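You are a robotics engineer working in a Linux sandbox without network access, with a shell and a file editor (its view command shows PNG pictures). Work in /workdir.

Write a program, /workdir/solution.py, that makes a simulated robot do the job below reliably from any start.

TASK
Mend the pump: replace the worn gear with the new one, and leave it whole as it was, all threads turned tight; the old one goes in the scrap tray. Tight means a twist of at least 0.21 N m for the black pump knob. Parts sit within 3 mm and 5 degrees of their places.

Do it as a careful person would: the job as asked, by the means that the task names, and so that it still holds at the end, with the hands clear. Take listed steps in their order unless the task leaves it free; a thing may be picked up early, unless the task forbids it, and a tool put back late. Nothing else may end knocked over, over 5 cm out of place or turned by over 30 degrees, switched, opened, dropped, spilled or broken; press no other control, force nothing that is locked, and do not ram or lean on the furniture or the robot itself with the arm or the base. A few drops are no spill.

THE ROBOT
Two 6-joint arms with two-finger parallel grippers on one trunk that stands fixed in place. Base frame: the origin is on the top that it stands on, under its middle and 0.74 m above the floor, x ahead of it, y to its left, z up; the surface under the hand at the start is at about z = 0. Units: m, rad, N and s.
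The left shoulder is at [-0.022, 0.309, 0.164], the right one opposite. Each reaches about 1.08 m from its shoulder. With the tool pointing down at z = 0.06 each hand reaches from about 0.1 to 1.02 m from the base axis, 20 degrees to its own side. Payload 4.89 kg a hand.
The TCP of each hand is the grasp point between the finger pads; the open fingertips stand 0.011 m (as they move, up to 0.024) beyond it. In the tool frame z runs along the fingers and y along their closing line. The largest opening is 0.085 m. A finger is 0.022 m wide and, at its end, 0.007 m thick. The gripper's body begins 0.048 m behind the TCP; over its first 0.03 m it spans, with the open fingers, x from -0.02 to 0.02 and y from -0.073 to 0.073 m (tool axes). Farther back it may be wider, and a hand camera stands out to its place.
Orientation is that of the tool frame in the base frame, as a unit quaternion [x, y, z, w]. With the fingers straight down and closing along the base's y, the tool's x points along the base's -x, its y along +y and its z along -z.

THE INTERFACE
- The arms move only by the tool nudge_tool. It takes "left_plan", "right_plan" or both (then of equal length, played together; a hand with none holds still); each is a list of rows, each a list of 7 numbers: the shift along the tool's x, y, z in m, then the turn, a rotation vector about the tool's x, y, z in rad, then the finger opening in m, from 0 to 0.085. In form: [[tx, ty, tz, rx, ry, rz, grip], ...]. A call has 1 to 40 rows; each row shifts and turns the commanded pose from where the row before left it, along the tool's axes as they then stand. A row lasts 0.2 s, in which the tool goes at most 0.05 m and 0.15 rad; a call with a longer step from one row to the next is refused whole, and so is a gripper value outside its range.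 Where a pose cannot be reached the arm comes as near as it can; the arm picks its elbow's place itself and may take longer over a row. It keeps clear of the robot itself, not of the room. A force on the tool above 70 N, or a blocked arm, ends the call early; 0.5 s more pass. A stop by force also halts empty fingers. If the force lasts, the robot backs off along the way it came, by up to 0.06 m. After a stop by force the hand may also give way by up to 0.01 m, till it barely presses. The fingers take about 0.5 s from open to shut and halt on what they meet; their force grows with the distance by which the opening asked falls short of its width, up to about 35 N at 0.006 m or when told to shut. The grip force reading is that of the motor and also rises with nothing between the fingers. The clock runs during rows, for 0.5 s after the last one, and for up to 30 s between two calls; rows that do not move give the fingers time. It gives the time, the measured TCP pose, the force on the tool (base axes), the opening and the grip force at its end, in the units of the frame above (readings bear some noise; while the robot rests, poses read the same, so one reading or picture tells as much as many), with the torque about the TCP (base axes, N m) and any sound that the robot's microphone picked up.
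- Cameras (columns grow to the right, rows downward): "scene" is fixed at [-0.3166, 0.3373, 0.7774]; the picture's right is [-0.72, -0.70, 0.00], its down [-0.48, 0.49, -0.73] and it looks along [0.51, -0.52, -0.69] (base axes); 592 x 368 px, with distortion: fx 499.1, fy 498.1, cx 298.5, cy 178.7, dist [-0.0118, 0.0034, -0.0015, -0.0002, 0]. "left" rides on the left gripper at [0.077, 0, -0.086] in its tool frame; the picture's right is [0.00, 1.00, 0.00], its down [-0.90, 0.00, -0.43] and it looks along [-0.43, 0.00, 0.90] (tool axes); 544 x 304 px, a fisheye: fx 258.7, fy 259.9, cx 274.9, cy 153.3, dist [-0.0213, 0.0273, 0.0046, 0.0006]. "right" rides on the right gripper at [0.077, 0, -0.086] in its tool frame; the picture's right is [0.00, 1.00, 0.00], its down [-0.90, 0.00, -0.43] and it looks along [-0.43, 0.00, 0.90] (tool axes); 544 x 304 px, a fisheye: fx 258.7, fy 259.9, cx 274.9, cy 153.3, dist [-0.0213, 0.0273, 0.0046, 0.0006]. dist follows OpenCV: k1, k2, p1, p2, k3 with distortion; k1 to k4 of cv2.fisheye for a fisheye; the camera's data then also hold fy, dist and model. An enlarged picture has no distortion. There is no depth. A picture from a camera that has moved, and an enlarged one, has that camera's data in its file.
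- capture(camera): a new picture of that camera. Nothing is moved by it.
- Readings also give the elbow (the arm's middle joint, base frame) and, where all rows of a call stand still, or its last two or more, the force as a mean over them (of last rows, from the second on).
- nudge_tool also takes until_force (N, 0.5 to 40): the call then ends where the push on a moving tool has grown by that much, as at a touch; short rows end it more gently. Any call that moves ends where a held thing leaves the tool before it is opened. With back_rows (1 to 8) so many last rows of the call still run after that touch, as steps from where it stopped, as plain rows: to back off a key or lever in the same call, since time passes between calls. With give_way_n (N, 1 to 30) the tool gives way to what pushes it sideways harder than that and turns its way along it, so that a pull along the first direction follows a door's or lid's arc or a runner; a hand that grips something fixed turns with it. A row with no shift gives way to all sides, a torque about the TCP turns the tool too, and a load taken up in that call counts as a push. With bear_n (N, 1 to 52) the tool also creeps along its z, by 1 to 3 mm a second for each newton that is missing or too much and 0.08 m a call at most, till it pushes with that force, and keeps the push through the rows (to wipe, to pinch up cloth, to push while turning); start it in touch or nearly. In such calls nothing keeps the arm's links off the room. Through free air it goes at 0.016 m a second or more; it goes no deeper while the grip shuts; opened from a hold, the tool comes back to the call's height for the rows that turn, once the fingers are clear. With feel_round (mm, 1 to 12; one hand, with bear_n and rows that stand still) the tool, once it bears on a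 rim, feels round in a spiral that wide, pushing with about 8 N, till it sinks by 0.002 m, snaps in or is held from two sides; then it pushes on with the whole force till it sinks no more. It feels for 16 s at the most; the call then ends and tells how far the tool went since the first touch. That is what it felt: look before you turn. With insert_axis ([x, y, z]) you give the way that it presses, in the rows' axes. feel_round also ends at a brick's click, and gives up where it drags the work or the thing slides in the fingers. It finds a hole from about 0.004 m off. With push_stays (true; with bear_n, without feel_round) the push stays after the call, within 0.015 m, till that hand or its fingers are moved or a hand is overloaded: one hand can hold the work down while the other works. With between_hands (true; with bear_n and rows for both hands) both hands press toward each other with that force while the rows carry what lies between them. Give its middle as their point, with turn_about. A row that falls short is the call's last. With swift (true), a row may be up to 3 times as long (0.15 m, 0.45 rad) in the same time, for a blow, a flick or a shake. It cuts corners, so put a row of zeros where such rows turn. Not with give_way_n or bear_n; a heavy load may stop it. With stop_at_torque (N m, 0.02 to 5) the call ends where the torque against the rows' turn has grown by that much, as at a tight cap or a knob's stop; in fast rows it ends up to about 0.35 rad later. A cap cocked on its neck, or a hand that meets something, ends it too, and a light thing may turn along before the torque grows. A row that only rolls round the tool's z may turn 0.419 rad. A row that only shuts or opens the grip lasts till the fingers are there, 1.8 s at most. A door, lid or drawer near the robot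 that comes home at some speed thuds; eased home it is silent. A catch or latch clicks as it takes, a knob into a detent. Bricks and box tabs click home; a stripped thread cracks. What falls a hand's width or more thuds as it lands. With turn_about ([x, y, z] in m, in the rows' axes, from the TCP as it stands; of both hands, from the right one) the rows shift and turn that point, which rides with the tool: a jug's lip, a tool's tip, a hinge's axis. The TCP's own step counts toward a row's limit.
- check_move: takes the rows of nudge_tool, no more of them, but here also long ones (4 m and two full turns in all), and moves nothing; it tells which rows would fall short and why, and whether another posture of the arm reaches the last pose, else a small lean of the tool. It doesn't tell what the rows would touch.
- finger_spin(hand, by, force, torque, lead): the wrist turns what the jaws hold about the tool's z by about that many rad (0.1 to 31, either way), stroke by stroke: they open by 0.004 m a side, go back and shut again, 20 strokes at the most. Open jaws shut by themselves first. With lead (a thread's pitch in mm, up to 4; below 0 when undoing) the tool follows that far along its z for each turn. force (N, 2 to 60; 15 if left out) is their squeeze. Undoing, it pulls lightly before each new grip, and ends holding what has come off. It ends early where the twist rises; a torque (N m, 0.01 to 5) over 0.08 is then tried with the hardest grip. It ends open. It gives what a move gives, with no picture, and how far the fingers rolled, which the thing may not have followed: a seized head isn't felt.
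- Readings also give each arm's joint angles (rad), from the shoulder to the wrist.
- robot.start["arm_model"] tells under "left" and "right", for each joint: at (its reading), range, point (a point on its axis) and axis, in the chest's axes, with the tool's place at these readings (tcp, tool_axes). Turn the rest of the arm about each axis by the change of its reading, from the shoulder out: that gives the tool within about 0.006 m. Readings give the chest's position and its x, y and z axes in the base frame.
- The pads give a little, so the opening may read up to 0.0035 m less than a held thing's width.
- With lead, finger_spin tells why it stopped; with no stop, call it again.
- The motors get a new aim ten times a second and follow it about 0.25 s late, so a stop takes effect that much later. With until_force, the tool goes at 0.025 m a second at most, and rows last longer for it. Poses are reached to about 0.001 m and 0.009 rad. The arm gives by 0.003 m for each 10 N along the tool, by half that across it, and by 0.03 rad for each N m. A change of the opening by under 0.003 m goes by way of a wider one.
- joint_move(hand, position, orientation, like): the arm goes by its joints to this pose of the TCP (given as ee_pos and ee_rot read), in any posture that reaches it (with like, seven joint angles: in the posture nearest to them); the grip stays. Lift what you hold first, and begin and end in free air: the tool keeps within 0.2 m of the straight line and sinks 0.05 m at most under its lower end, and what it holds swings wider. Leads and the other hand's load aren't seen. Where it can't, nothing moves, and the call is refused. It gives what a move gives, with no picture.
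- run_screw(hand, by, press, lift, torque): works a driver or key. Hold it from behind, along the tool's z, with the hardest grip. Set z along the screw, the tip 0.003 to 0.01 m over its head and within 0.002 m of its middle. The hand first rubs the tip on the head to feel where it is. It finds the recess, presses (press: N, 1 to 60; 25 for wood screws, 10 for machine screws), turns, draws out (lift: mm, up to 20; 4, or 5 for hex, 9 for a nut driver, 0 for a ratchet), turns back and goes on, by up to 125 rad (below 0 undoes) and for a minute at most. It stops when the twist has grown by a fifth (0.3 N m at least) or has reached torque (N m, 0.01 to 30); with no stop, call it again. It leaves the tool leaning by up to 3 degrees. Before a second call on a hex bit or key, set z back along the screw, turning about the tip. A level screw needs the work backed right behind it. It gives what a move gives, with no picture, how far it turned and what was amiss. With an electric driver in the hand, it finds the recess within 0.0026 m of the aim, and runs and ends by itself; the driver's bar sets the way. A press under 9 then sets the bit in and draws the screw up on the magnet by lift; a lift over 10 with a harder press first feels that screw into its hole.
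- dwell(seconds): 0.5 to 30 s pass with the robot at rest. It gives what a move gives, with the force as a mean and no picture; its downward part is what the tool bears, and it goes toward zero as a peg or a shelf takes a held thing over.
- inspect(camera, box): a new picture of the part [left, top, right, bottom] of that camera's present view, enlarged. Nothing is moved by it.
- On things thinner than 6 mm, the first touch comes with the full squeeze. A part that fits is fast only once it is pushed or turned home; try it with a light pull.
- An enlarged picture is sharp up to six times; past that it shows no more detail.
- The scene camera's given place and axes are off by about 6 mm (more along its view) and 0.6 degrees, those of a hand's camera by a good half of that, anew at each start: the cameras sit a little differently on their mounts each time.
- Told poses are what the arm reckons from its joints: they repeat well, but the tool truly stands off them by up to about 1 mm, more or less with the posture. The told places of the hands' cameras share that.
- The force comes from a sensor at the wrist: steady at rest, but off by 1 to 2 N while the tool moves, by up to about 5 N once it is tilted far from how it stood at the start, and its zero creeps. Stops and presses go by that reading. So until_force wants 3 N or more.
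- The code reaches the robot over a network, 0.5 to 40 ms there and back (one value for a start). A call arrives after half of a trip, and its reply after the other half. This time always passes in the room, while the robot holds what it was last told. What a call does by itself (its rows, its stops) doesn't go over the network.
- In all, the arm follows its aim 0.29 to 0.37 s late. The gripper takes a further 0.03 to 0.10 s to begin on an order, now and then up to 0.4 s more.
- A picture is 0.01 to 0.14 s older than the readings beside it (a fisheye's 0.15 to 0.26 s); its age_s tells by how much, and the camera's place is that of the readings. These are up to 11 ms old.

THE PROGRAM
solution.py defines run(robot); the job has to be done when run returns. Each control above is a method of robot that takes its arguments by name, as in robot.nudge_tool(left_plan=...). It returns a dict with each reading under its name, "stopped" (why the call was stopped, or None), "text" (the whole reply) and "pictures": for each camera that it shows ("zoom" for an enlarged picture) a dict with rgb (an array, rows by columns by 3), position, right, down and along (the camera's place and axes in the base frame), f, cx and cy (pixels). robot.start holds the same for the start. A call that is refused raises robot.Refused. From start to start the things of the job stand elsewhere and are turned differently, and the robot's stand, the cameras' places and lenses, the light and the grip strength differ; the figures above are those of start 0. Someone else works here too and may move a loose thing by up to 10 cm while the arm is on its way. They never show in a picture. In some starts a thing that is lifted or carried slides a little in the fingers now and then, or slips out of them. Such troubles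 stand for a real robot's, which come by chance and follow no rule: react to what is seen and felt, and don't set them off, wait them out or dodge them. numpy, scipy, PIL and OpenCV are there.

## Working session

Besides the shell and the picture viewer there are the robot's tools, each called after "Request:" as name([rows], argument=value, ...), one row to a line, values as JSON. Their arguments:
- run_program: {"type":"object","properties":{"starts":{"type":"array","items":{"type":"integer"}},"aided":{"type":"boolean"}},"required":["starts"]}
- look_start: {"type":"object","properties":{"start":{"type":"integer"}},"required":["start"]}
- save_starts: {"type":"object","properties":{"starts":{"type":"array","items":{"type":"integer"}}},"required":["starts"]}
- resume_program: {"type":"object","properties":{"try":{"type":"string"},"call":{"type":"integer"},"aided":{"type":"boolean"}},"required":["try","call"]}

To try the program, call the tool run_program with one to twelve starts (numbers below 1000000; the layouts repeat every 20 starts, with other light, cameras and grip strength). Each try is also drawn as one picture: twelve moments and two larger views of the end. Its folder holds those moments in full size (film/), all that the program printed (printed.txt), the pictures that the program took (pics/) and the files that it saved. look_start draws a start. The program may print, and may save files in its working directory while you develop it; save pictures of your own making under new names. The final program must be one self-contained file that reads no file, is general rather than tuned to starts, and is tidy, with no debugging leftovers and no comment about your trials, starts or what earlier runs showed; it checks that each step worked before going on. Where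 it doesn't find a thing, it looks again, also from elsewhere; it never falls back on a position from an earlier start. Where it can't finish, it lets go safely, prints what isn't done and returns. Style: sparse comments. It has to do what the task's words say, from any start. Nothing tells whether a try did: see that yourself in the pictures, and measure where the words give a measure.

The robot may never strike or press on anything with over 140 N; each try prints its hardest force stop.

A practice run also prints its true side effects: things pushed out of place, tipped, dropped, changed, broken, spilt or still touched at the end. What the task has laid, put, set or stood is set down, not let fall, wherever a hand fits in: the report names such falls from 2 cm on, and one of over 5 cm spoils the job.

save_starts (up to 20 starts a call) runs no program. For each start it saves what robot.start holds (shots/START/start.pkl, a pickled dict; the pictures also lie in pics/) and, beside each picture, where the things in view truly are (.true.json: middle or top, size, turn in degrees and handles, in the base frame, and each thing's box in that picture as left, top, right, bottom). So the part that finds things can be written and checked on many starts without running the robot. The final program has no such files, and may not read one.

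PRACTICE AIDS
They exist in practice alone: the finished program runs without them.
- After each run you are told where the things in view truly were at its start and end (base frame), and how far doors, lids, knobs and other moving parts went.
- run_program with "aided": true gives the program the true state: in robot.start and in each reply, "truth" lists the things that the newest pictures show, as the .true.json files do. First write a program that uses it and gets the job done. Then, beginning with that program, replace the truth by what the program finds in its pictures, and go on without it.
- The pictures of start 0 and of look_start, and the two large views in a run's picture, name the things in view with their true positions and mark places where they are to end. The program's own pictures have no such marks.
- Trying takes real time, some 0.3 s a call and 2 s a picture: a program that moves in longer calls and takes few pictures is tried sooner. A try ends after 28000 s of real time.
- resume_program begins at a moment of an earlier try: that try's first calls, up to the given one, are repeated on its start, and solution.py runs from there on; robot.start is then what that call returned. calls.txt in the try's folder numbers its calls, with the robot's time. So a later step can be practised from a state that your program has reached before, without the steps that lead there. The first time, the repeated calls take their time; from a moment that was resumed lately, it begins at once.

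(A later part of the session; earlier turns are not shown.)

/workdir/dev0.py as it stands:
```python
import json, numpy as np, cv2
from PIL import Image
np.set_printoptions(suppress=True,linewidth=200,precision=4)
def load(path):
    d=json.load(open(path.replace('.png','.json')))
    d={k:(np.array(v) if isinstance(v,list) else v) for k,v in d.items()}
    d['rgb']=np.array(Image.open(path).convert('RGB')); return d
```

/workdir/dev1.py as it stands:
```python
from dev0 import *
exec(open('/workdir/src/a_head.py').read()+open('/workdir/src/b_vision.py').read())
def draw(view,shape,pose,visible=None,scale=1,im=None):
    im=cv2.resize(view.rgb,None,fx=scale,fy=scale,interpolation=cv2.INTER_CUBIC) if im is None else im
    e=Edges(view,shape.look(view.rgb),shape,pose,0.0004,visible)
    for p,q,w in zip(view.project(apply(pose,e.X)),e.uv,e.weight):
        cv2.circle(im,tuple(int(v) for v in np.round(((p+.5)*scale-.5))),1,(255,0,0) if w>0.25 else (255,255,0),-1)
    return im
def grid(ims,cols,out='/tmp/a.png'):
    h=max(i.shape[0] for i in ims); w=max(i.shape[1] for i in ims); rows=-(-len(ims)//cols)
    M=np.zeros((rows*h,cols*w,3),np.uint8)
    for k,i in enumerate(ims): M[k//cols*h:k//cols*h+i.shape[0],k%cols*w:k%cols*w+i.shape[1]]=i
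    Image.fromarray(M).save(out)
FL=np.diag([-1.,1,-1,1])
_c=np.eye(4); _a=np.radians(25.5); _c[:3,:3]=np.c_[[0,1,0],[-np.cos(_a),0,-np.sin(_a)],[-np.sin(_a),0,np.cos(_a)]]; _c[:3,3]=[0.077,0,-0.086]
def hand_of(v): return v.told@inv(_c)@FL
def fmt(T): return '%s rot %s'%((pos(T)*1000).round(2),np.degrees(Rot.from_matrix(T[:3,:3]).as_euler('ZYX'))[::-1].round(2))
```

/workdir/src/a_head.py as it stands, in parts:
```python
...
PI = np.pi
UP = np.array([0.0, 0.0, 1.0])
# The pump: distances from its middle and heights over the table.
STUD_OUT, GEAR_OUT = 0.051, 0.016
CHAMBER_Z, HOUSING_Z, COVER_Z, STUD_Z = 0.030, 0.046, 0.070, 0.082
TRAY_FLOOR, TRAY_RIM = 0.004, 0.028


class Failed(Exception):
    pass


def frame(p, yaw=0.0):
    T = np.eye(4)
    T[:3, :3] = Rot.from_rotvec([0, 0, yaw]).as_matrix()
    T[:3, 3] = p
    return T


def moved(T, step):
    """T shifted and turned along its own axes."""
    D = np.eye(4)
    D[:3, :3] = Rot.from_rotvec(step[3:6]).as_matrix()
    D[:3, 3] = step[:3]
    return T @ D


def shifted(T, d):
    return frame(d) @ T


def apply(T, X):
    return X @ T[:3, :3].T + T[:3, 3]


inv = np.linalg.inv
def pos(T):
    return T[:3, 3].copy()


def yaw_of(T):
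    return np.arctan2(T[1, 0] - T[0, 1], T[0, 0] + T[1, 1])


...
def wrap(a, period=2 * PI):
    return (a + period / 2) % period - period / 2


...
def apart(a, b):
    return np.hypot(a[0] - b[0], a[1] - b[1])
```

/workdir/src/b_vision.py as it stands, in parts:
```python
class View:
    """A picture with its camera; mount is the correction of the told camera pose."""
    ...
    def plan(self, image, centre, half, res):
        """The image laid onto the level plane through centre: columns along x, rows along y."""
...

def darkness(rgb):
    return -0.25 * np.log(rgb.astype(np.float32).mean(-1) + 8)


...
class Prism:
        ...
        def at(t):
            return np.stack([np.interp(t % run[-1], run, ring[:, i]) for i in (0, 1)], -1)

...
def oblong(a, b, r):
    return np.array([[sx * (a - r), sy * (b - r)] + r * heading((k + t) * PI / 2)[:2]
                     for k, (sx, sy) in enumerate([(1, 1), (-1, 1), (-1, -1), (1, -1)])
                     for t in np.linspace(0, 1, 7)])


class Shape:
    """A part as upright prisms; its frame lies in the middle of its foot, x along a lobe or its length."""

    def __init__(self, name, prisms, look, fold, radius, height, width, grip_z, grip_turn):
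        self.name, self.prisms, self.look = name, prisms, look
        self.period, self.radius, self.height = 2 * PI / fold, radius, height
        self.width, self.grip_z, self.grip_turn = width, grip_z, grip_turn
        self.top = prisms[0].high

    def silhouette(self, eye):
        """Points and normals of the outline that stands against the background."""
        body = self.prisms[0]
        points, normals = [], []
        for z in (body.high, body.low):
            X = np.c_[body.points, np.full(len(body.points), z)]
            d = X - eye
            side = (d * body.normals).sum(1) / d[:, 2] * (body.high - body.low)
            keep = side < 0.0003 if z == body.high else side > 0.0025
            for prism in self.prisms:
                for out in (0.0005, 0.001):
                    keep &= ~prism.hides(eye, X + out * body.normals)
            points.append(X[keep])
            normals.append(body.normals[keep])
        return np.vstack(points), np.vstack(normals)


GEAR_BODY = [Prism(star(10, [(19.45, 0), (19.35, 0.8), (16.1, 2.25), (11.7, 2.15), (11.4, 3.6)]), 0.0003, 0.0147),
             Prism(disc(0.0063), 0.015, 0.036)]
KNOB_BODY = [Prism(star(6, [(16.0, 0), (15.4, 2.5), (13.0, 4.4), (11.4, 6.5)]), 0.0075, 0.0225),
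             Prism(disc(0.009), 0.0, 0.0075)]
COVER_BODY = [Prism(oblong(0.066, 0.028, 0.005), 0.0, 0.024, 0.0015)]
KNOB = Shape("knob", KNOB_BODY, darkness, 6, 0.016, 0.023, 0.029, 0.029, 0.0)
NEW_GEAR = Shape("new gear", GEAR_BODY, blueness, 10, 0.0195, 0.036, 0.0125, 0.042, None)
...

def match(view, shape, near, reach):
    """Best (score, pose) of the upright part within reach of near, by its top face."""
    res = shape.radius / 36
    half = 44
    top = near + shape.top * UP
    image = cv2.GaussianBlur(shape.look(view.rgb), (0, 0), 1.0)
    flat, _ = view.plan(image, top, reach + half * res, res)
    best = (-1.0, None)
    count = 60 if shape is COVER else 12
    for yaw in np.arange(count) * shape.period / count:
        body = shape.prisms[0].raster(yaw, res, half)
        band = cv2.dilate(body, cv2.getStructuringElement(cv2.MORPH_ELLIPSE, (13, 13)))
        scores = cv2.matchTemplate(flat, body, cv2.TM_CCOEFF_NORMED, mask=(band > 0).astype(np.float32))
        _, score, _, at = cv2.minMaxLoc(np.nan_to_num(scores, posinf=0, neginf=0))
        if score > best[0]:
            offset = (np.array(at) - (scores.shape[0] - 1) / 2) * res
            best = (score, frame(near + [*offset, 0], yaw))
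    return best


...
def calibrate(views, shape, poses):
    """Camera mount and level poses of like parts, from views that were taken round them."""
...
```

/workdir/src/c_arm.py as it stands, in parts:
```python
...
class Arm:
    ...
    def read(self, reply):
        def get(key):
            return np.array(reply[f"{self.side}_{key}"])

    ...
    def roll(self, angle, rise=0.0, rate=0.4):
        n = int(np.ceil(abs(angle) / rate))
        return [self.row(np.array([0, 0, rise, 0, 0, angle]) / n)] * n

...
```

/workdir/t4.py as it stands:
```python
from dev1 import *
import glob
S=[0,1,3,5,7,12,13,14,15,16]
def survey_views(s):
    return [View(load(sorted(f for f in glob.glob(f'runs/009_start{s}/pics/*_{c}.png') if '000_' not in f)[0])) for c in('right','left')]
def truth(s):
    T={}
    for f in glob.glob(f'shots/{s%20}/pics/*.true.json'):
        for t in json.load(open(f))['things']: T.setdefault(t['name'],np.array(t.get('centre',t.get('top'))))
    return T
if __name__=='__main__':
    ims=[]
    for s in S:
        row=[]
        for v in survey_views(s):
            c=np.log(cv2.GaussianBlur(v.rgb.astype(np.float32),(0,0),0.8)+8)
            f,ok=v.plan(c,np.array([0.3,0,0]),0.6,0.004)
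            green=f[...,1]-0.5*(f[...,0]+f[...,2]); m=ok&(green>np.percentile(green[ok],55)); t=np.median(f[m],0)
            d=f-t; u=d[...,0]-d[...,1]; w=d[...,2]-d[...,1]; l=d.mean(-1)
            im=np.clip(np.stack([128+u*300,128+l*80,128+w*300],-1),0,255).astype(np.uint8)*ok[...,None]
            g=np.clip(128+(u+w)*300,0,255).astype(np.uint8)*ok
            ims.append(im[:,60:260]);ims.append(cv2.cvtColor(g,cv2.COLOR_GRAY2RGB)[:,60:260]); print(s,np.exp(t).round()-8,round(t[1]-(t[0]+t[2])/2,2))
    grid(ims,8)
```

View /tmp/a.png

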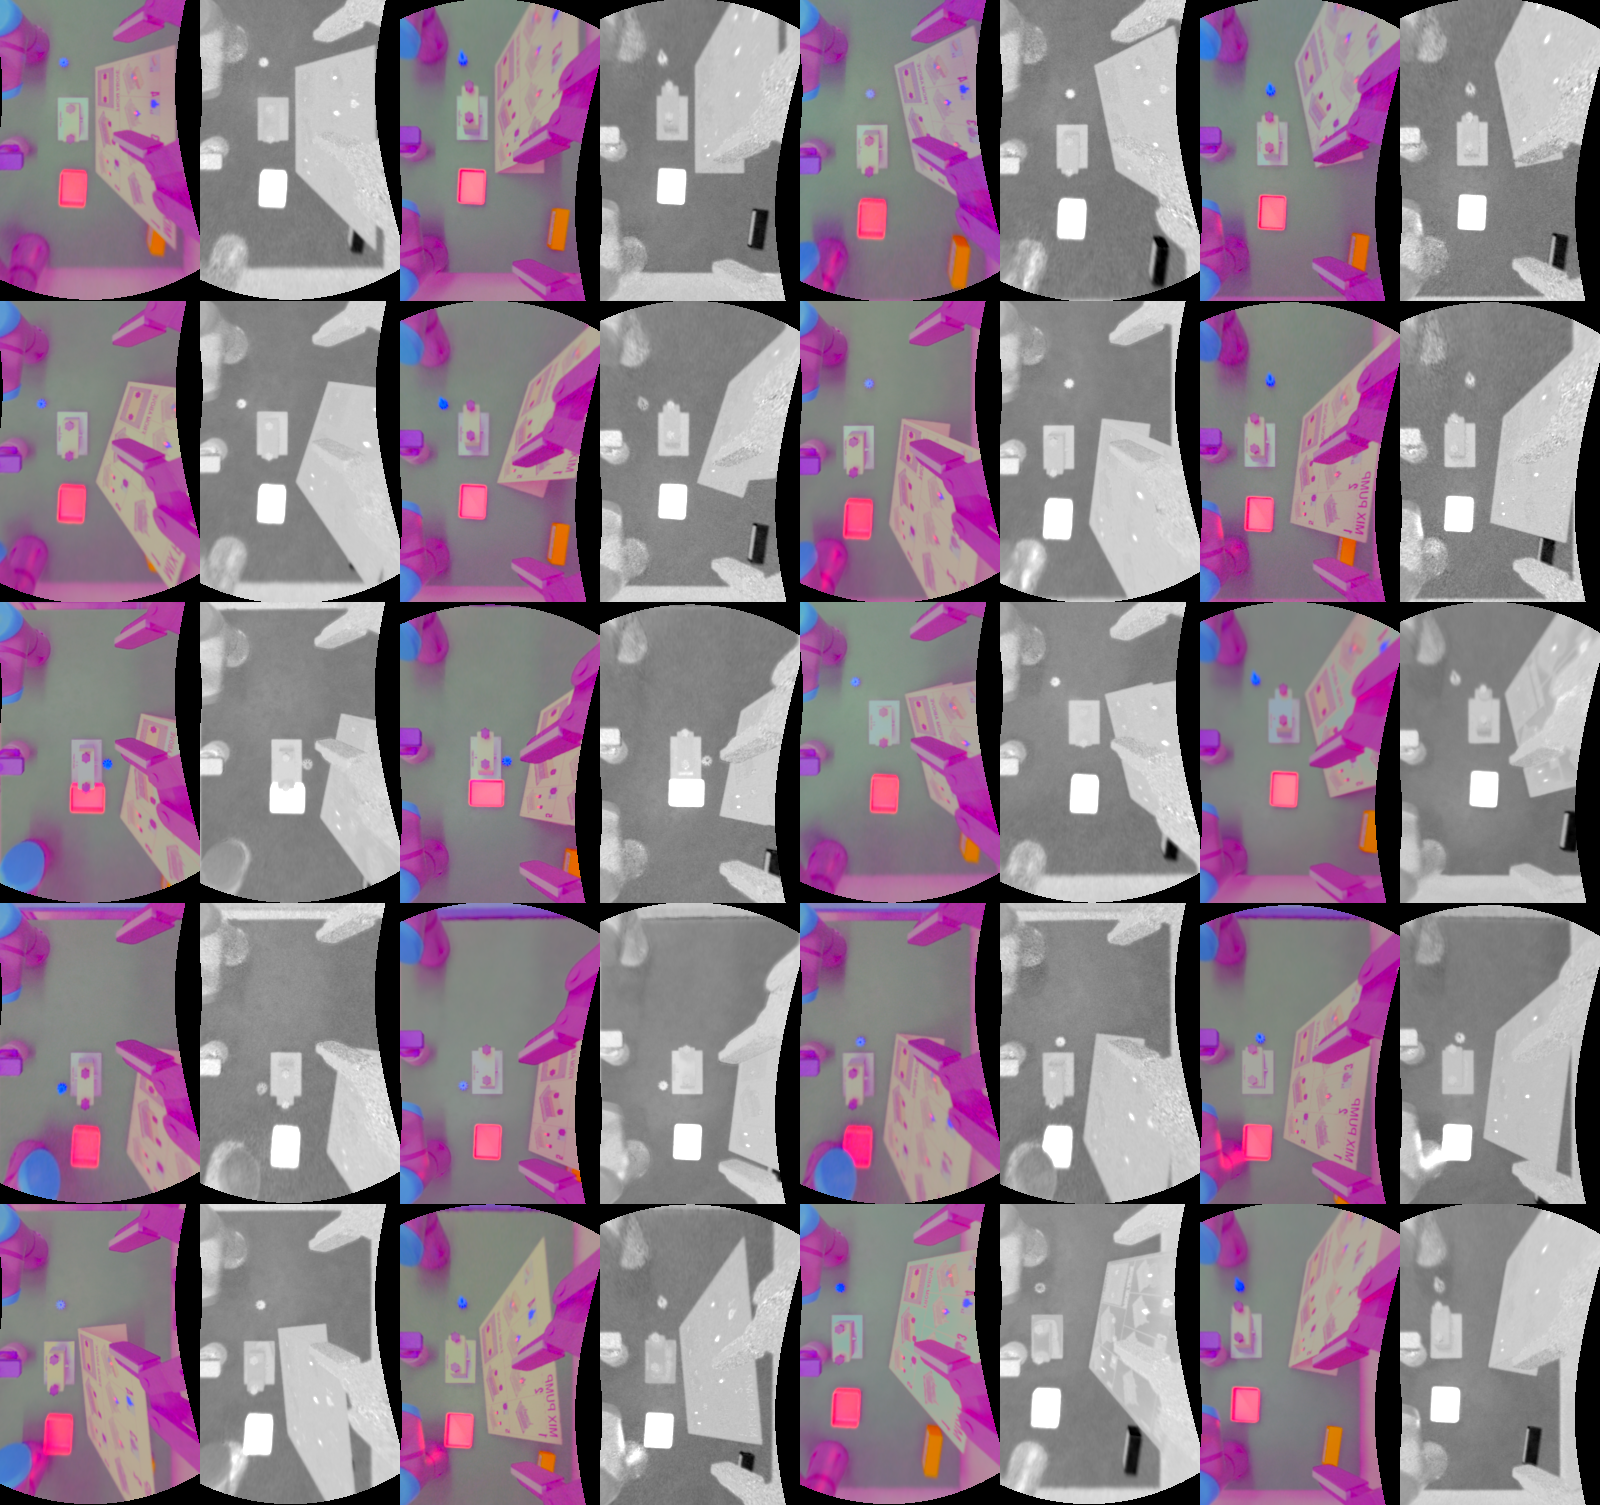

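```bash
cd /workdir && python - <<'E'
import re
p='src/a_head.py'; s=open(p).read()
s=s.replace('''STUD_OUT, GEAR_OUT = 0.051, 0.016
CHAMBER_Z, HOUSING_Z, COVER_Z, STUD_Z = 0.030, 0.046, 0.070, 0.082
TRAY_FLOOR, TRAY_RIM = 0.004, 0.028


class Failed(Exception):
    pass
''','''STUD_OUT, GEAR_OUT = 0.051, 0.0164
CHAMBER_Z, HOUSING_Z, COVER_Z, STUD_Z = 0.030, 0.046, 0.070, 0.085
PITCH, THREAD_LENGTH = 0.001, 0.0065
TRAY_FLOOR = 0.004


class Failed(Exception):
    """The job cannot go on."""


class Slipped(Exception):
    """The part has left the fingers."""
''')
s+='''def backed(T, d):
    """The hand drawn back along its fingers."""
    return moved(T, [0, 0, d, 0, 0, 0])


def at_height(T, z):
    return shifted(T, (z - T[2, 3]) * UP)


def turned_near(T, yaw, period):
    """The level pose that looks like T and is nearest to this yaw."""
    return frame(pos(T), yaw + wrap(yaw_of(T) - yaw, period))


'''
open(p,'w').write(s)
p='src/b_vision.py'; s=open(p).read()
a=s.index('class Shape:'); b=s.index('    def silhouette')
s=s[:a]+'''class Shape:
    """A thing as upright prisms; its frame lies in the middle of its foot, x along a lobe or its length."""

    def __init__(self, name, prisms, fold, look, colour, width=None, grip_z=None):
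        self.name, self.prisms, self.look, self.colour = name, prisms, look, colour
        self.period, self.round = 2 * PI / fold, fold > 2
        self.width, self.grip_z = width, grip_z
        self.top = prisms[0].high
        self.radius = np.linalg.norm(prisms[0].corners, axis=1).max()
        self.area = cv2.contourArea(prisms[0].corners.astype(np.float32))

    def distance(self, X):
        """How far the points, given in its frame, are from it."""
        gaps = []
        for prism in self.prisms:
            size = np.abs(prism.corners).max(0)
            if self.round:
                side = np.hypot(X[..., 0], X[..., 1]) - size[0]
            else:
                side = np.linalg.norm(np.maximum(np.abs(X[..., :2]) - size, 0), axis=-1)
            gaps.append(np.hypot(np.maximum(side, 0), np.maximum(X[..., 2] - prism.high, 0)))
        return np.min(gaps, 0)

'''+s[b:]
a=s.index('KNOB = Shape('); b=s.index('def match(')
s=s[:a]+'''TRAY_BODY = [Prism(oblong(0.065, 0.05, 0.008), 0.0, 0.028)]
PUMP_BODY = [Prism(oblong(0.081, 0.061, 0.002), 0.0, 0.008), Prism(oblong(0.067, 0.029, 0.002), 0.0, 0.093),
             Prism(oblong(0.01, 0.048, 0.002), 0.0, 0.04)]
KNOB = Shape("knob", KNOB_BODY, 6, darkness, "black", 0.032, 0.029)
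NEW_GEAR = Shape("new gear", GEAR_BODY, 10, blueness, "blue", 0.0125, 0.042)
WORN_GEAR = Shape("worn gear", GEAR_BODY, 10, brownness, "brown", 0.0125, 0.042)
COVER = Shape("cover", COVER_BODY, 2, whiteness, "white", 0.056, 0.024)
TRAY = Shape("scrap tray", TRAY_BODY, 2, redness, "red")
PUMP = Shape("pump", PUMP_BODY, 2, whiteness, "white")


'''+s[b:]
s=s.replace("count = 60 if shape is COVER else 12","count = 12 if shape.round else 60")
open(p,'w').write(s)
E
cat > src/b2_scene.py <<'E'
def colours(view):
    """Masks by colour, judged against the green table top."""
    c = np.log(cv2.GaussianBlur(view.rgb.astype(np.float32), (0, 0), 0.7) + 8)
    green = c[..., 1] - 0.5 * (c[..., 0] + c[..., 2])
    c -= np.median(c[green > np.percentile(green, 75)], 0)
    r, b, light = c[..., 0] - c[..., 1], c[..., 2] - c[..., 1], c.mean(-1)
    table = (np.abs(r + b) < 0.13) & (np.abs(r - b) < 0.25) & (light > -0.85)
    masks = {"table": table,
             "white": ~table & (np.abs(r - b) < 0.3) & (light > -0.25),
             "black": ~table & (np.abs(r - b) < 0.3) & (light < -0.45),
             "blue": b - r > 0.3,
             "brown": (r - b > 0.25) & (r < 0.6) & (b < 0.1),
             "red": (r > 0.6) & (c[..., 0] > -0.4)}
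    return {name: mask.astype(np.float32) for name, mask in masks.items()}


def ring_share(mask, at, radius):
    a = np.arange(48) * PI / 24
    return map_coordinates(mask, [at[1] + radius * np.sin(a), at[0] + radius * np.cos(a)], order=0).mean()


def sightings(view, shape, ground=None):
    """Rough poses of the patches on the table that have the shape's colour and size, the likeliest first."""
    centre, half, res = np.array([view.eye[0], view.eye[1], shape.top * 0.8]), 0.7, 0.002
    masks = colours(view)
    patch, seen = view.plan(masks[shape.colour], centre, half, res)
    table = view.plan(masks["table"], centre, half, res)[0] * seen
    g = np.arange(len(patch)) * res - half
    if ground:
        table = np.maximum(table, ground(np.stack(np.broadcast_arrays(centre[0] + g, centre[1] + g[:, None], 0), -1)))
    found = []
    for outline in cv2.findContours(((patch > 0.5) & seen).astype(np.uint8), cv2.RETR_EXTERNAL,
                                    cv2.CHAIN_APPROX_SIMPLE)[0]:
        at, (a, b), angle = cv2.minAreaRect(outline)
        size = cv2.contourArea(outline) * res ** 2 / shape.area
        long = max(a, b) * res / (2 * shape.radius)
        if 0.45 < size < 3 and 0.6 < long < 1.7:
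            share = ring_share(table, at, max(a, b) * 0.6 + 3)
            p = np.r_[centre[:2] + np.array(at) * res - half, 0]
            if share > 0.35:
                found.append((abs(np.log(size)) - share, frame(p, np.radians(angle + 90 * (b > a)))))
    return [T for _, T in sorted(found, key=lambda f: f[0])]


def pump_sightings(views):
    """Rough poses of two black knobs on a white cover that stand at their true height, the likeliest first."""
    centre, half, res = np.array([0.3, 0, COVER_Z + 0.016]), 0.6, 0.002
    spots, white, table = 0, 0, 0
    for view in views:
        masks = colours(view)
        dark, seen = view.plan(np.clip(darkness(view.rgb), None, -0.9), centre, half, res)
        spots = spots + (cv2.GaussianBlur(dark, (0, 0), 4) - cv2.GaussianBlur(dark, (0, 0), 9)) * seen / len(views)
        white = np.maximum(white, view.plan(masks["white"], centre, half, res)[0])
        table = np.maximum(table, view.plan(masks["table"], centre * [1, 1, 0], half, res)[0])
    peaks = np.argwhere((spots == cv2.dilate(spots, np.ones((15, 15)))) & (spots > 0.02))[:, ::-1]
    found = []
    for i, a in enumerate(peaks):
        for b in peaks[:i]:
            miss = abs(np.linalg.norm(a - b) * res - 2 * STUD_OUT)
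            middle = (a + b) / 2
            if miss < 0.01 and ring_share(white, middle, 4) > 0.7 and ring_share(table, middle, 0.115 / res) > 0.45:
                score = min(spots[a[1], a[0]], spots[b[1], b[0]]) - 2 * miss
                found.append((-score, frame([*(centre[:2] + middle * res - half), 0], np.arctan2(*(a - b)[::-1]))))
    return [T for _, T in sorted(found, key=lambda f: f[0])]


class Thing:
    def __init__(self, shape, pose):
        self.shape, self.pose = shape, pose

    def distance(self, X):
        return self.shape.distance(apply(inv(self.pose), X))


class Table:
    """Maps of the bare table top, and of the room beside the leaning leaflet and the walls."""
    CENTRE, HALF, RES, STOREY = np.array([0.3, 0.0, 0.0]), 0.8, 0.005, 0.03

    def __init__(self, views, known):
        g = np.arange(round(2 * self.HALF / self.RES) + 1) * self.RES - self.HALF
        cells = self.CENTRE + np.stack(np.broadcast_arrays(g, g[:, None], 0), -1)
        bare = pale = False
        for view in views:
            masks = colours(view)
            table, seen = view.plan(masks["table"], self.CENTRE, self.HALF, self.RES)
            bare = bare | (table > 0.5) & seen
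            pale = pale | (view.plan(masks["white"], self.CENTRE, self.HALF, self.RES)[0] > 0.5) & seen
        gap = np.min([thing.distance(cells) for thing in known], 0)
        self.bare = self.reach_of(~cv2.medianBlur((bare | (gap < 0.012)).astype(np.uint8), 3).astype(bool))
        tall = (pale & ~bare & (gap > 0.012) & (cells[..., 0] > 0.15)).astype(np.uint8)
        tall = cv2.morphologyEx(tall, cv2.MORPH_OPEN, np.ones((3, 3)))
        _, label, stats, _ = cv2.connectedComponentsWithStats(tall)
        tall = (stats[label, cv2.CC_STAT_AREA] * self.RES ** 2 > 0.004) & (label > 0)
        tall = cv2.morphologyEx(tall.astype(np.uint8), cv2.MORPH_CLOSE, np.ones((25, 25))).astype(bool) & ~bare
        self.storeys = np.array([self.reach_of(tall & np.roll(tall, int(0.42 * k * self.STOREY / self.RES), 1))
                                 for k in range(10)] + [np.ones(tall.shape)])

    def reach_of(self, mask):
        return cv2.distanceTransform((~mask).astype(np.uint8), cv2.DIST_L2, 5) * self.RES

    def cell(self, X):
        i = np.round((X - self.CENTRE + self.HALF)[..., :2] / self.RES).astype(int).clip(0, len(self.bare) - 1)
        return i[..., 1], i[..., 0]

    def margin(self, X):
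        return self.bare[self.cell(X)]

    def room(self, X):
        return self.storeys[((X[..., 2] / self.STOREY).astype(int).clip(0, 10), *self.cell(X))]


E
cat >> dev1.py <<'E'
exec(open('/workdir/src/b2_scene.py').read())
E
cat > t5.py <<'E'
from t4 import *
import time
ims=[]
for s in S:
    vs=survey_views(s); T=truth(s); t=time.time()
    P=pump_sightings(vs)
    print(s,'pump',[(((pos(p)-T['white pump cover'])[:2]*1000).round(),round(np.degrees(yaw_of(p)))) for p in P])
    for sh in(NEW_GEAR,TRAY,COVER,KNOB,WORN_GEAR):
        print('   ',sh.name,[[(((pos(p)-T.get(sh.name,0))[:2]*1000).round().tolist(),round(np.degrees(yaw_of(p)))) for p in sightings(v,sh)] for v in vs])
    tb=Table(vs,[Thing(PUMP,P[0]),Thing(TRAY,sightings(vs[1],TRAY)[0]),Thing(NEW_GEAR,sightings(vs[0],NEW_GEAR)[0])])
    im=np.stack([(tb.storeys[0]==0)*120+(tb.storeys[8]==0)*130,np.clip(tb.bare*3000,0,255),0*tb.bare],-1).astype(np.uint8)
    ims.append(im); print(time.time()-t)
grid(ims,5)
E
python t5.py
```

```text
0 pump [(array([1., 0.]), 91), (array([192., 145.]), 123), (array([184., 149.]), 56), (array([ 171., -167.]), 179), (array([191., 585.]), 57), (array([ 235., -345.]), 107), (array([256., 205.]), 126), (array([ -7., -10.]), 156), (array([273., 288.]), 109), (array([168., 210.]), 156), (array([ 37., -20.]), 41), (array([242., 291.]), 73), (array([-4., 99.]), 95), (array([ 261., -319.]), 151), (array([-28.,  52.]), 60), (array([ 258., -358.]), 20), (array([ 160., -203.]), 137), (array([ 268., -341.]), 71)]
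    new gear [[([3.0, -4.0], 90)], [([-1.0, -14.0], 90)]]
    scrap tray [[([3.0, -15.0], 92)], [([-2.0, -2.0], 93)]]
    cover [[([-104.0, 291.0], 104), ([234.0, -129.0], 90)], [([436.0, 89.0], 165), ([448.0, 508.0], 33)]]
    knob [[], []]
    worn gear [[], []]
2.833982229232788
1 pump [(array([0., 1.]), 90), (array([205.,  39.]), 125), (array([ 183., -438.]), 123), (array([ 20., 101.]), 68), (array([190., 472.]), 58), (array([ 228., -441.]), 22), (array([-6., 99.]), 97)]
    new gear [[], [([-2.0, -8.0], 90)]]
    scrap tray [[([0.0, 2.0], 95)], [([0.0, -2.0], 92)]]
    cover [[([229.0, -13.0], 90)], [([230.0, -31.0], 90)]]
    knob [[([218.0, 75.0], 96)], []]
    worn gear [[], []]Traceback (most recent call last):
  File "/workdir/t5.py", line 10, in <module>
    tb=Table(vs,[Thing(PUMP,P[0]),Thing(TRAY,sightings(vs[1],TRAY)[0]),Thing(NEW_GEAR,sightings(vs[0],NEW_GEAR)[0])])
                                                                                      ~~~~~~~~~~~~~~~~~~~~~~~~~^^^
IndexError: list index out of range
```

View /tmp/a.png

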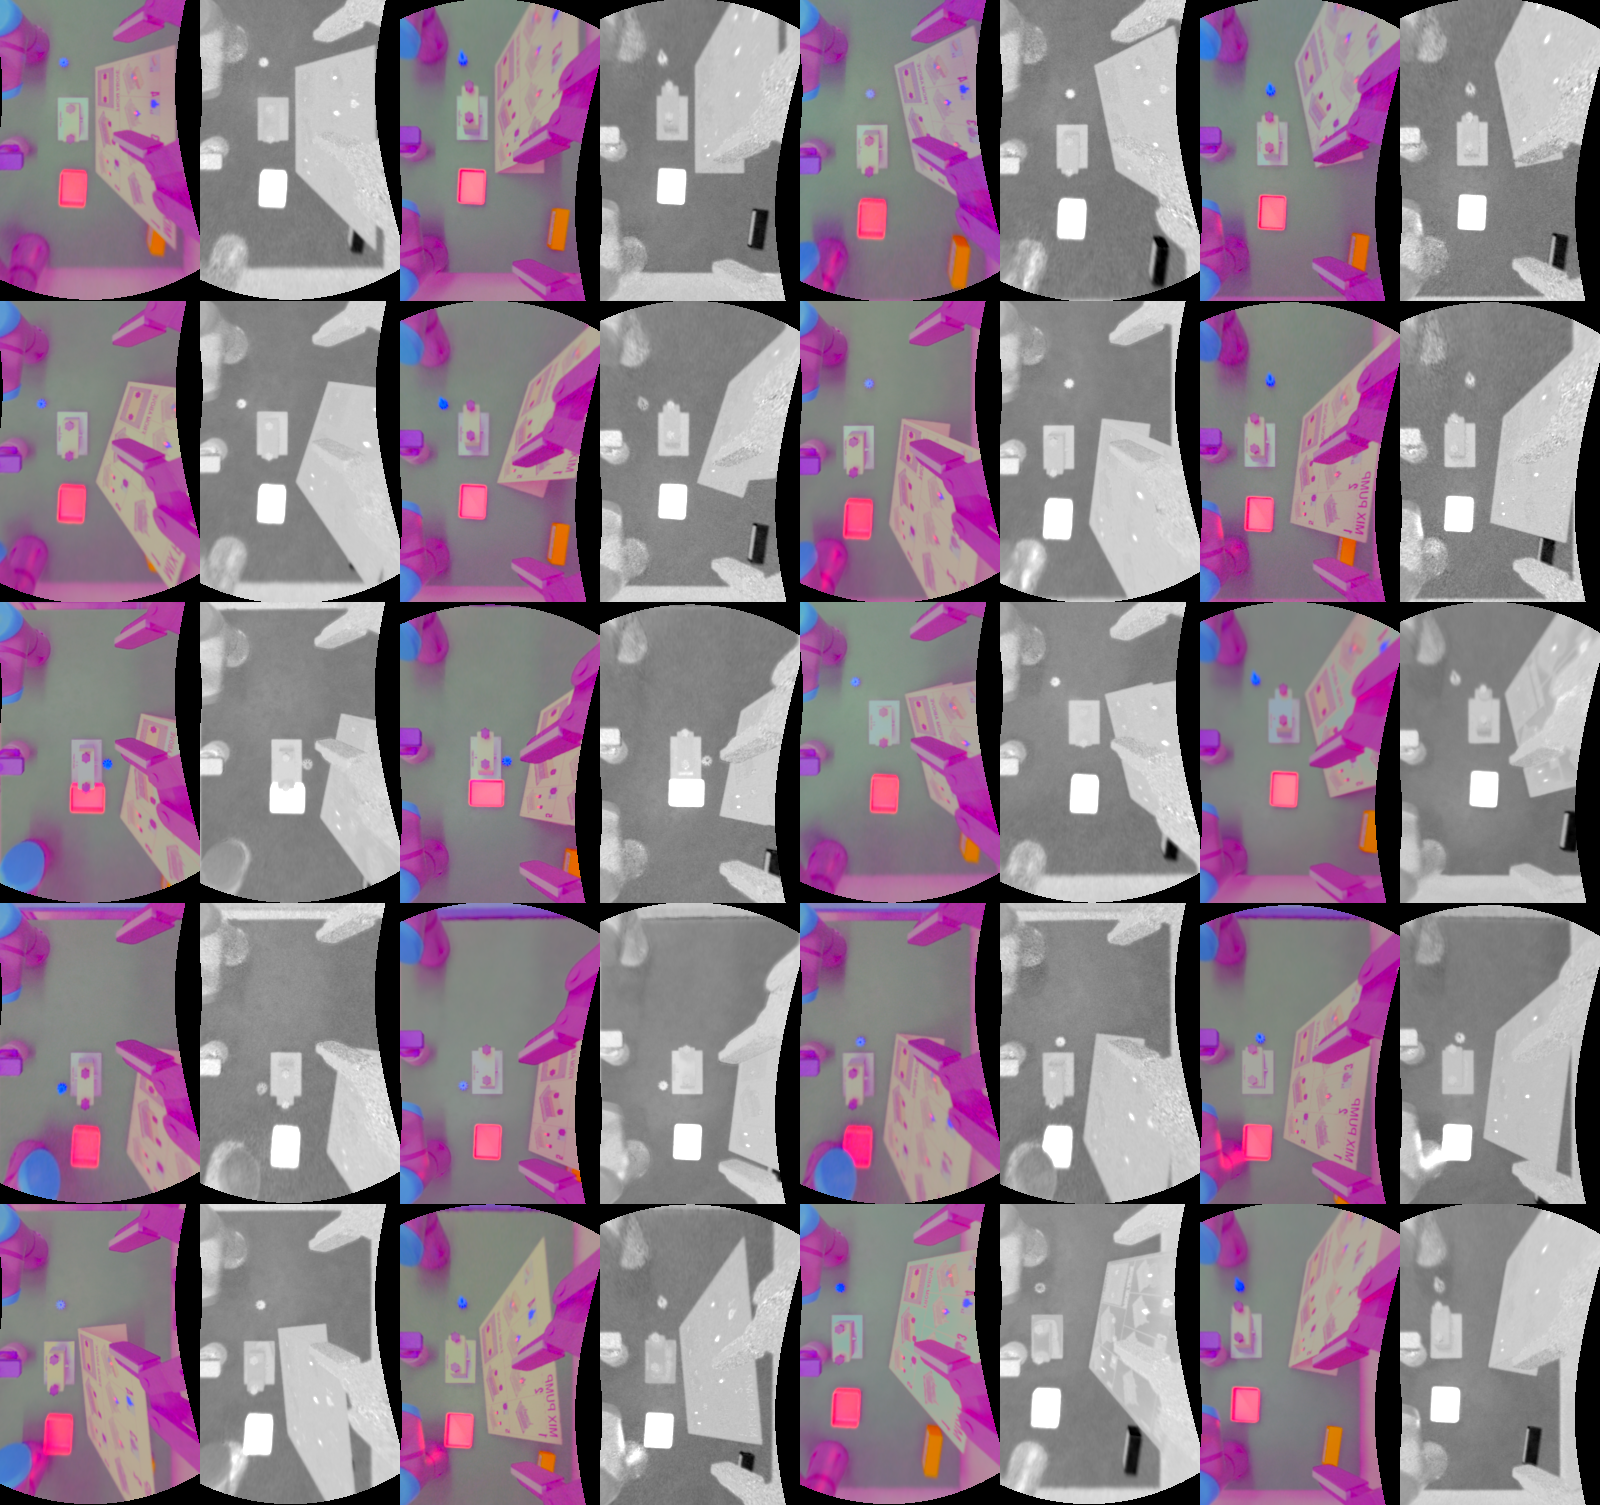

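```bash
cd /workdir && cat > t6.py <<'E'
from t4 import *
def chroma(view):
    c = np.log(cv2.GaussianBlur(view.rgb.astype(np.float32), (0, 0), 0.7) + 8)
    green = c[..., 1] - 0.5 * (c[..., 0] + c[..., 2])
    c -= np.median(c[green > np.percentile(green, 75)], 0)
    return np.stack([c[..., 0] - c[..., 1], c[..., 2] - c[..., 1], c.mean(-1)],-1)
for s in S:
    T=truth(s); P=T['white pump cover']*[1,1,0]
    for v in survey_views(s):
        c=chroma(v); o=''
        for n,p,h in(('gear',T['new gear']*[1,1,0]+[0,0,.014],.01),('knob',P+[0,.051,.092],.007),('cover',P+[0,0,.07],.012),('plate',P+[-.045,0.055,.006],.006),('tray',T['scrap tray']*[1,1,0],.02)):
            f=v.plan(c,p,h,.002)[0].reshape(-1,3); o+=' %s %s'%(n,np.median(f,0).round(2))
        print(s,o)
E
python t6.py; ls runs/008_start1/pics/*_right.png runs/007_start1/pics/*_right.png
```

```text
0  gear [-0.14  0.5  -0.1 ] knob [ 0.13  0.1  -0.29] cover [0.15 0.1  0.69] plate [0.11 0.15 0.73] tray [ 1.11  0.01 -0.32]
0  gear [-0.26  0.59 -0.28] knob [ 0.16  0.16 -0.24] cover [0.14 0.12 0.8 ] plate [0.11 0.16 0.88] tray [0.66 0.11 0.21]
1  gear [0.05 0.34 0.23] knob [ 0.18  0.14 -0.64] cover [0.17 0.11 0.67] plate [0.16 0.12 0.64] tray [ 1.18 -0.02 -0.39]
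1  gear [-0.34  0.61 -0.16] knob [ 0.17  0.12 -0.17] cover [0.12 0.12 0.78] plate [0.09 0.19 0.83] tray [0.71 0.07 0.13]
3  gear [-0.15  0.5  -0.14] knob [ 0.16  0.15 -0.59] cover [0.16 0.1  0.65] plate [0.15 0.14 0.63] tray [ 1.15  0.01 -0.44]
3  gear [-0.44  0.6  -0.19] knob [ 0.14  0.17 -0.48] cover [0.14 0.1  0.68] plate [0.11 0.15 0.73] tray [0.68 0.11 0.02]
5  gear [-0.01  0.39  0.09] knob [ 0.16  0.16 -0.71] cover [0.17 0.1  0.65] plate [0.17 0.11 0.67] tray [ 1.19 -0.   -0.52]
5  gear [-0.28  0.58 -0.24] knob [ 0.16  0.14 -0.18] cover [0.15 0.11 0.7 ] plate [0.13 0.17 0.79] tray [0.76 0.08 0.03]
7  gear [-0.39  0.63 -0.32] knob [ 0.19  0.16 -0.78] cover [0.14 0.16 0.54] plate [0.15 0.16 0.39] tray [ 0.98  0.07 -0.31]
7  gear [-0.34  0.62 -0.35] knob [ 0.15  0.17 -0.34] cover [0.17 0.11 0.71] plate [0.17 0.14 0.8 ] tray [0.79 0.11 0.06]
12  gear [-0.04  0.41  0.14] knob [ 0.17  0.13 -0.34] cover [0.11 0.17 0.68] plate [0.11 0.18 0.69] tray [ 1.13  0.01 -0.32]
12  gear [-0.36  0.6  -0.23] knob [ 0.16  0.14 -0.37] cover [0.08 0.2  0.58] plate [0.08 0.2  0.58] tray [0.59 0.1  0.21]
13  gear [-0.38  0.63 -0.29] knob [ 0.16  0.17 -0.97] cover [0.17 0.12 0.62] plate [0.14 0.15 0.23] tray [ 1.16  0.01 -0.54]
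13  gear [-0.04  0.39  0.23] knob [ 0.15  0.14 -0.03] cover [0.15 0.17 0.7 ] plate [0.15 0.18 0.7 ] tray [ 0.88  0.07 -0.1 ]
14  gear [-0.07  0.43 -0.07] knob [ 0.13  0.14 -1.01] cover [0.15 0.1  0.57] plate [0.15 0.1  0.58] tray [ 1.08  0.02 -1.02]
14  gear [-0.16  0.48 -0.16] knob [0.16 0.14 0.23] cover [0.14 0.12 0.63] plate [0.14 0.12 0.55] tray [ 0.98  0.05 -0.16]
15  gear [0.01 0.33 0.24] knob [ 0.16  0.17 -0.75] cover [0.19 0.05 0.66] plate [0.19 0.05 0.66] tray [ 1.17  0.   -0.53]
15  gear [-0.23  0.53 -0.09] knob [0.14 0.15 0.05] cover [0.14 0.07 0.69] plate [0.14 0.08 0.69] tray [0.86 0.08 0.  ]
16  gear [-0.49  0.65 -0.65] knob [ 0.15  0.14 -0.52] cover [0.05 0.12 0.58] plate [0.11 0.11 0.54] tray [ 1.18 -0.01 -0.49]
16  gear [-0.46  0.66 -0.6 ] knob [ 0.16  0.16 -0.32] cover [0.16 0.14 0.72] plate [0.13 0.17 0.59] tray [0.84 0.11 0.02]
runs/007_start1/pics/000_right.png
runs/007_start1/pics/076_right.png
runs/007_start1/pics/115_right.png
runs/007_start1/pics/130_right.png
runs/007_start1/pics/140_right.png
runs/007_start1/pics/153_right.png
runs/008_start1/pics/226_right.png
```

```bash
cd /workdir && python - <<'E'
p='src/b_vision.py'; s=open(p).read()
s=s.replace('''def darkness(rgb):
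    return -0.25 * np.log(rgb.astype(np.float32).mean(-1) + 8)
''','''def blackness(rgb):
    """High where dark and not green, since a highlight can make black as light as the table."""
    c = np.log(rgb.astype(np.float32) + 15)
    return 0.3 * c[..., 0] - 0.9 * c[..., 1] + 0.3 * c[..., 2]
''').replace('darkness','blackness')
open(p,'w').write(s)
p='src/b2_scene.py'; s=open(p).read()
s=s.replace('''             "black": ~table & (np.abs(r - b) < 0.3) & (light < -0.45),
             "blue": b - r > 0.3,
             "brown": (r - b > 0.25) & (r < 0.6) & (b < 0.1),
             "red": (r > 0.6) & (c[..., 0] > -0.4)}''','''             "black": ~table & (np.abs(r - b) < 0.2) & (light < 0.3),
             "blue": (b - r > 0.17) & (b > 0.24) & (light < 0.45),
             "brown": (r - b > 0.2) & (r < 0.65) & (b < 0.1),
             "red": (r > 0.45) & (c[..., 0] > -0.4)}''')
s=s.replace('np.clip(darkness(view.rgb), None, -0.9)','-np.log(view.rgb.mean(-1) + 40).astype(np.float32)').replace('(spots > 0.02)','(spots > 0.05)')
s=s.replace('- 2 * miss','- 10 * miss')
open(p,'w').write(s)
E
cat > t5.py <<'E'
from t4 import *
import time
ims=[]
for s in S:
    vs=survey_views(s); T=truth(s); t=time.time()
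    P=pump_sightings(vs)
    print(s,'pump',len(P),[(((pos(p)-T['white pump cover'])[:2]*1000).round().tolist(),round(np.degrees(yaw_of(p)))) for p in P[:3]],end=' ')
    for sh in(NEW_GEAR,TRAY):
        print(sh.name,[[(((pos(p)-T.get(sh.name,0))[:2]*1000).round().tolist(),round(np.degrees(yaw_of(p)))) for p in sightings(v,sh)] for v in vs],end=' ')
    tb=Table(vs,[Thing(PUMP,P[0]),Thing(TRAY,sightings(vs[1],TRAY)[0]),Thing(NEW_GEAR,sightings(vs[0],NEW_GEAR)[0])])
    im=np.stack([(tb.storeys[0]==0)*120+(tb.storeys[8]==0)*130,np.clip(tb.bare*3000,0,255),0*tb.bare],-1).astype(np.uint8)
    ims.append(im); print()
    Z=sorted(glob.glob(f'runs/009_start{s}/pics/*_zoom.png'))
    for z in(Z[:4],Z[4:]):
        t=time.time()
        m,K,su=calibrate([View(load(f)) for f in z],KNOB,[moved(P[0],[k*STUD_OUT,0,COVER_Z,0,0,0]) for k in(-1,1)])
        print('    ',(m*1000).round(1),(((pos(K[0])+pos(K[1]))/2-T['white pump cover'])[:2]*1000).round(2),'%.2f %.2f'%(apart(pos(K[0]),pos(K[1]))*1000,np.degrees(np.arctan2(*(pos(K[1])-pos(K[0]))[1::-1]))),np.round(su,2),round(time.time()-t,1))
grid(ims,5)
E
python t5.py
```

```text
0 pump 19 [([1.0, -1.0], 91), ([190.0, 145.0], 123), ([184.0, 150.0], 55)] new gear [[([4.0, -4.0], 90)], [([-2.0, -11.0], 90)]] scrap tray [[([4.0, -14.0], 94)], [([-2.0, -2.0], 92)]] 
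     [ 3.3 -1.7 -7.9 -1.2  2.7  1.6] [-0.09  0.08] 102.25 89.90 [0.86 0.82 0.64 0.98 0.96 0.64 0.83 0.9 ] 1.5
     [-2.7  0.8  3.3  0.8  7.4  2. ] [-0.8  -0.34] 101.82 90.17 [0.9  0.85 1.   0.64 0.67 0.99 0.86 0.69] 1.5
1 pump 15 [([0.0, -0.0], 90), ([205.0, 39.0], 125), ([183.0, -438.0], 123)] new gear [[([-3.0, 1.0], 180)], [([-1.0, -5.0], 117)]] scrap tray [[([-1.0, 3.0], 94)], [([-0.0, -2.0], 93)]] 
     [ 1.6  1.4  0.6 -0.5 -7.9 -2. ] [ 0.09 -0.65] 102.02 89.88 [0.87 0.93 0.66 0.99 0.91 0.66 0.77 0.89] 1.6
     [-1.   0.6 -0.4  3.5  3.6 -0.1] [ 0.1 -0.2] 101.85 89.91 [0.89 0.89 1.   0.71 0.74 0.86 0.86 0.71] 1.5
3 pump 28 [([2.0, 0.0], 90), ([179.0, -41.0], 120), ([160.0, 183.0], 121)] new gear [[([-0.0, -4.0], 90)], [([6.0, 6.0], 103)]] scrap tray [[([-2.0, -10.0], 94)], [([3.0, 2.0], 94)]] 
     [-1.6  0.1 -2.3 -2.6  6.8  3.8] [ 0.45 -0.28] 102.31 90.02 [0.94 0.8  0.84 1.   0.98 0.7  0.9  0.96] 1.4
     [-1.9  1.3 -4.4  8.3  4.3  4. ] [ 1.52 -0.06] 102.10 90.19 [0.97 0.93 1.   0.74 0.68 1.   0.97 0.81] 1.6
5 pump 34 [([-1.0, 1.0], 91), ([21.0, -1.0], 66), ([302.0, -71.0], 86)] new gear [[([-5.0, 0.0], 135), ([-243.0, 51.0], 163)], [([1.0, -3.0], 112)]] scrap tray [[([-4.0, -1.0], 94)], [([-1.0, 0.0], 93)]] 
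     [-1.1  3.   0.9 -1.3  2.3 -0.4] [-0.23  0.8 ] 101.95 89.85 [0.91 0.9  0.68 1.   0.88 0.66 0.83 0.98] 1.5
     [ 0.6 -0.8  0.4 -0.3 -0.9 -0.1] [-0.09  0.79] 102.31 89.90 [0.83 0.89 0.99 0.83 0.8  1.   0.95 0.84] 1.6
7 pump 24 [([4.0, -1.0], 90), ([32.0, -5.0], 58), ([213.0, -47.0], 166)] new gear [[([4.0, 1.0], 90)], [([1.0, -3.0], 180), ([-379.0, 179.0], 18)]] scrap tray [[([6.0, -2.0], 180)], [([2.0, -2.0], 2)]] 
     [-0.6 -2.4 -5.2  6.9 -4.5 -4.1] [-0.32  0.39] 101.84 90.09 [0.95 0.82 0.81 1.   0.95 0.69 0.88 0.98] 1.8
     [ 1.5 -5.6  5.6 -5.3 -3.5  1.5] [-0.43  0.62] 102.01 89.90 [0.85 0.82 0.99 0.48 0.8  0.98 0.95 0.25] 1.5
12 pump 21 [([-4.0, -1.0], 90), ([179.0, 186.0], 168), ([254.0, 205.0], 86)] new gear [[([-5.0, -3.0], 124), ([-186.0, 50.0], 159)], [([-8.0, -5.0], 45), ([-190.0, 502.0], 21)]] scrap tray [[([-3.0, -1.0], 93)], [([-4.0, 1.0], 93)]] 
     [ 3.4  2.6  2.7 -3.8 -2.  -2.5] [ 0.19 -0.2 ] 102.33 89.90 [0.85 0.9  0.73 0.98 0.98 0.79 0.88 1.  ] 2.0
     [-4.5  3.2  2.6 -1.6  5.9 -3.8] [-0.42 -0.76] 101.96 90.32 [0.96 0.88 1.   0.58 0.62 0.9  0.69 0.56] 1.9
13 pump 30 [([4.0, -1.0], 90), ([179.0, 2.0], 23), ([231.0, 223.0], 107)] new gear [[([2.0, -1.0], 90)], [([8.0, -2.0], 45)]] scrap tray [[([2.0, -1.0], 93)], [([8.0, -1.0], 92)]] 
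     [ 1.  -1.5  3.5  6.9 -1.   3.2] [ 0.13 -0.12] 102.12 89.98 [0.91 0.9  0.73 0.99 0.92 0.72 0.89 0.92] 1.6
     [ 0.6 -3.8  1.1  8.9  1.4 -5.3] [0.29 0.42] 102.12 90.14 [0.86 0.96 1.   0.8  0.75 0.98 0.91 0.77] 2.0
14 pump 26 [([-4.0, 1.0], 90), ([74.0, -541.0], 128), ([244.0, 379.0], 60)] new gear [[([-8.0, -0.0], 180), ([-214.0, -172.0], 158)], [([-9.0, -5.0], 22), ([-214.0, 271.0], 18)]] scrap tray [[([-2.0, -20.0], 90)], [([-8.0, 1.0], 91)]] 
     [ 1.4  4.1 -0.4 -4.5 -2.  -4.8] [ 0.18 -0.02] 101.87 90.05 [0.9  0.94 0.49 1.   0.95 0.61 0.68 0.88] 1.7
     [  1.4   0.    5.3 -11.7  -0.6  -4.1] [ 0.61 -0.41] 102.13 90.16 [0.78 0.93 1.   0.81 0.71 0.98 0.99 0.83] 2.1
15 pump 50 [([0.0, 0.0], 90), ([291.0, -93.0], 45), ([305.0, -140.0], 166)] new gear [[([-3.0, 1.0], 45)], [([4.0, 3.0], 90)]] scrap tray [[([-2.0, -6.0], 93)], [([-1.0, 2.0], 94)]] 
     [-2.2  2.8 -4.2  0.9 -4.2 -1.5] [0.03 0.04] 101.87 89.95 [0.9  0.96 0.72 1.   0.97 0.8  0.85 0.98] 1.8
     [-1.1  0.9 -2.8  1.5 -3.  10.1] [0.07 0.47] 102.14 89.90 [0.89 0.97 1.   0.89 0.68 1.   0.93 0.85] 1.7
16 pump 28 [([0.0, 1.0], 90), ([3.0, -9.0], 145), ([22.0, 7.0], 116)] new gear [[([-2.0, -3.0], 180)], [([-5.0, -5.0], 90)]] scrap tray [[([-0.0, -6.0], 94)], [([-2.0, 3.0], 93)]] 
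     [ 1.  -0.5  2.3  1.7  3.4  0.6] [-0.25 -0.36] 101.96 89.95 [0.86 0.93 0.69 1.   0.93 0.73 0.85 0.96] 1.6
     [-3.9  0.3  1.8 -0.5  5.1 -2.6] [0.57 0.74] 102.11 90.11 [0.9  0.93 1.   0.77 0.67 0.96 0.91 0.74] 1.6
```

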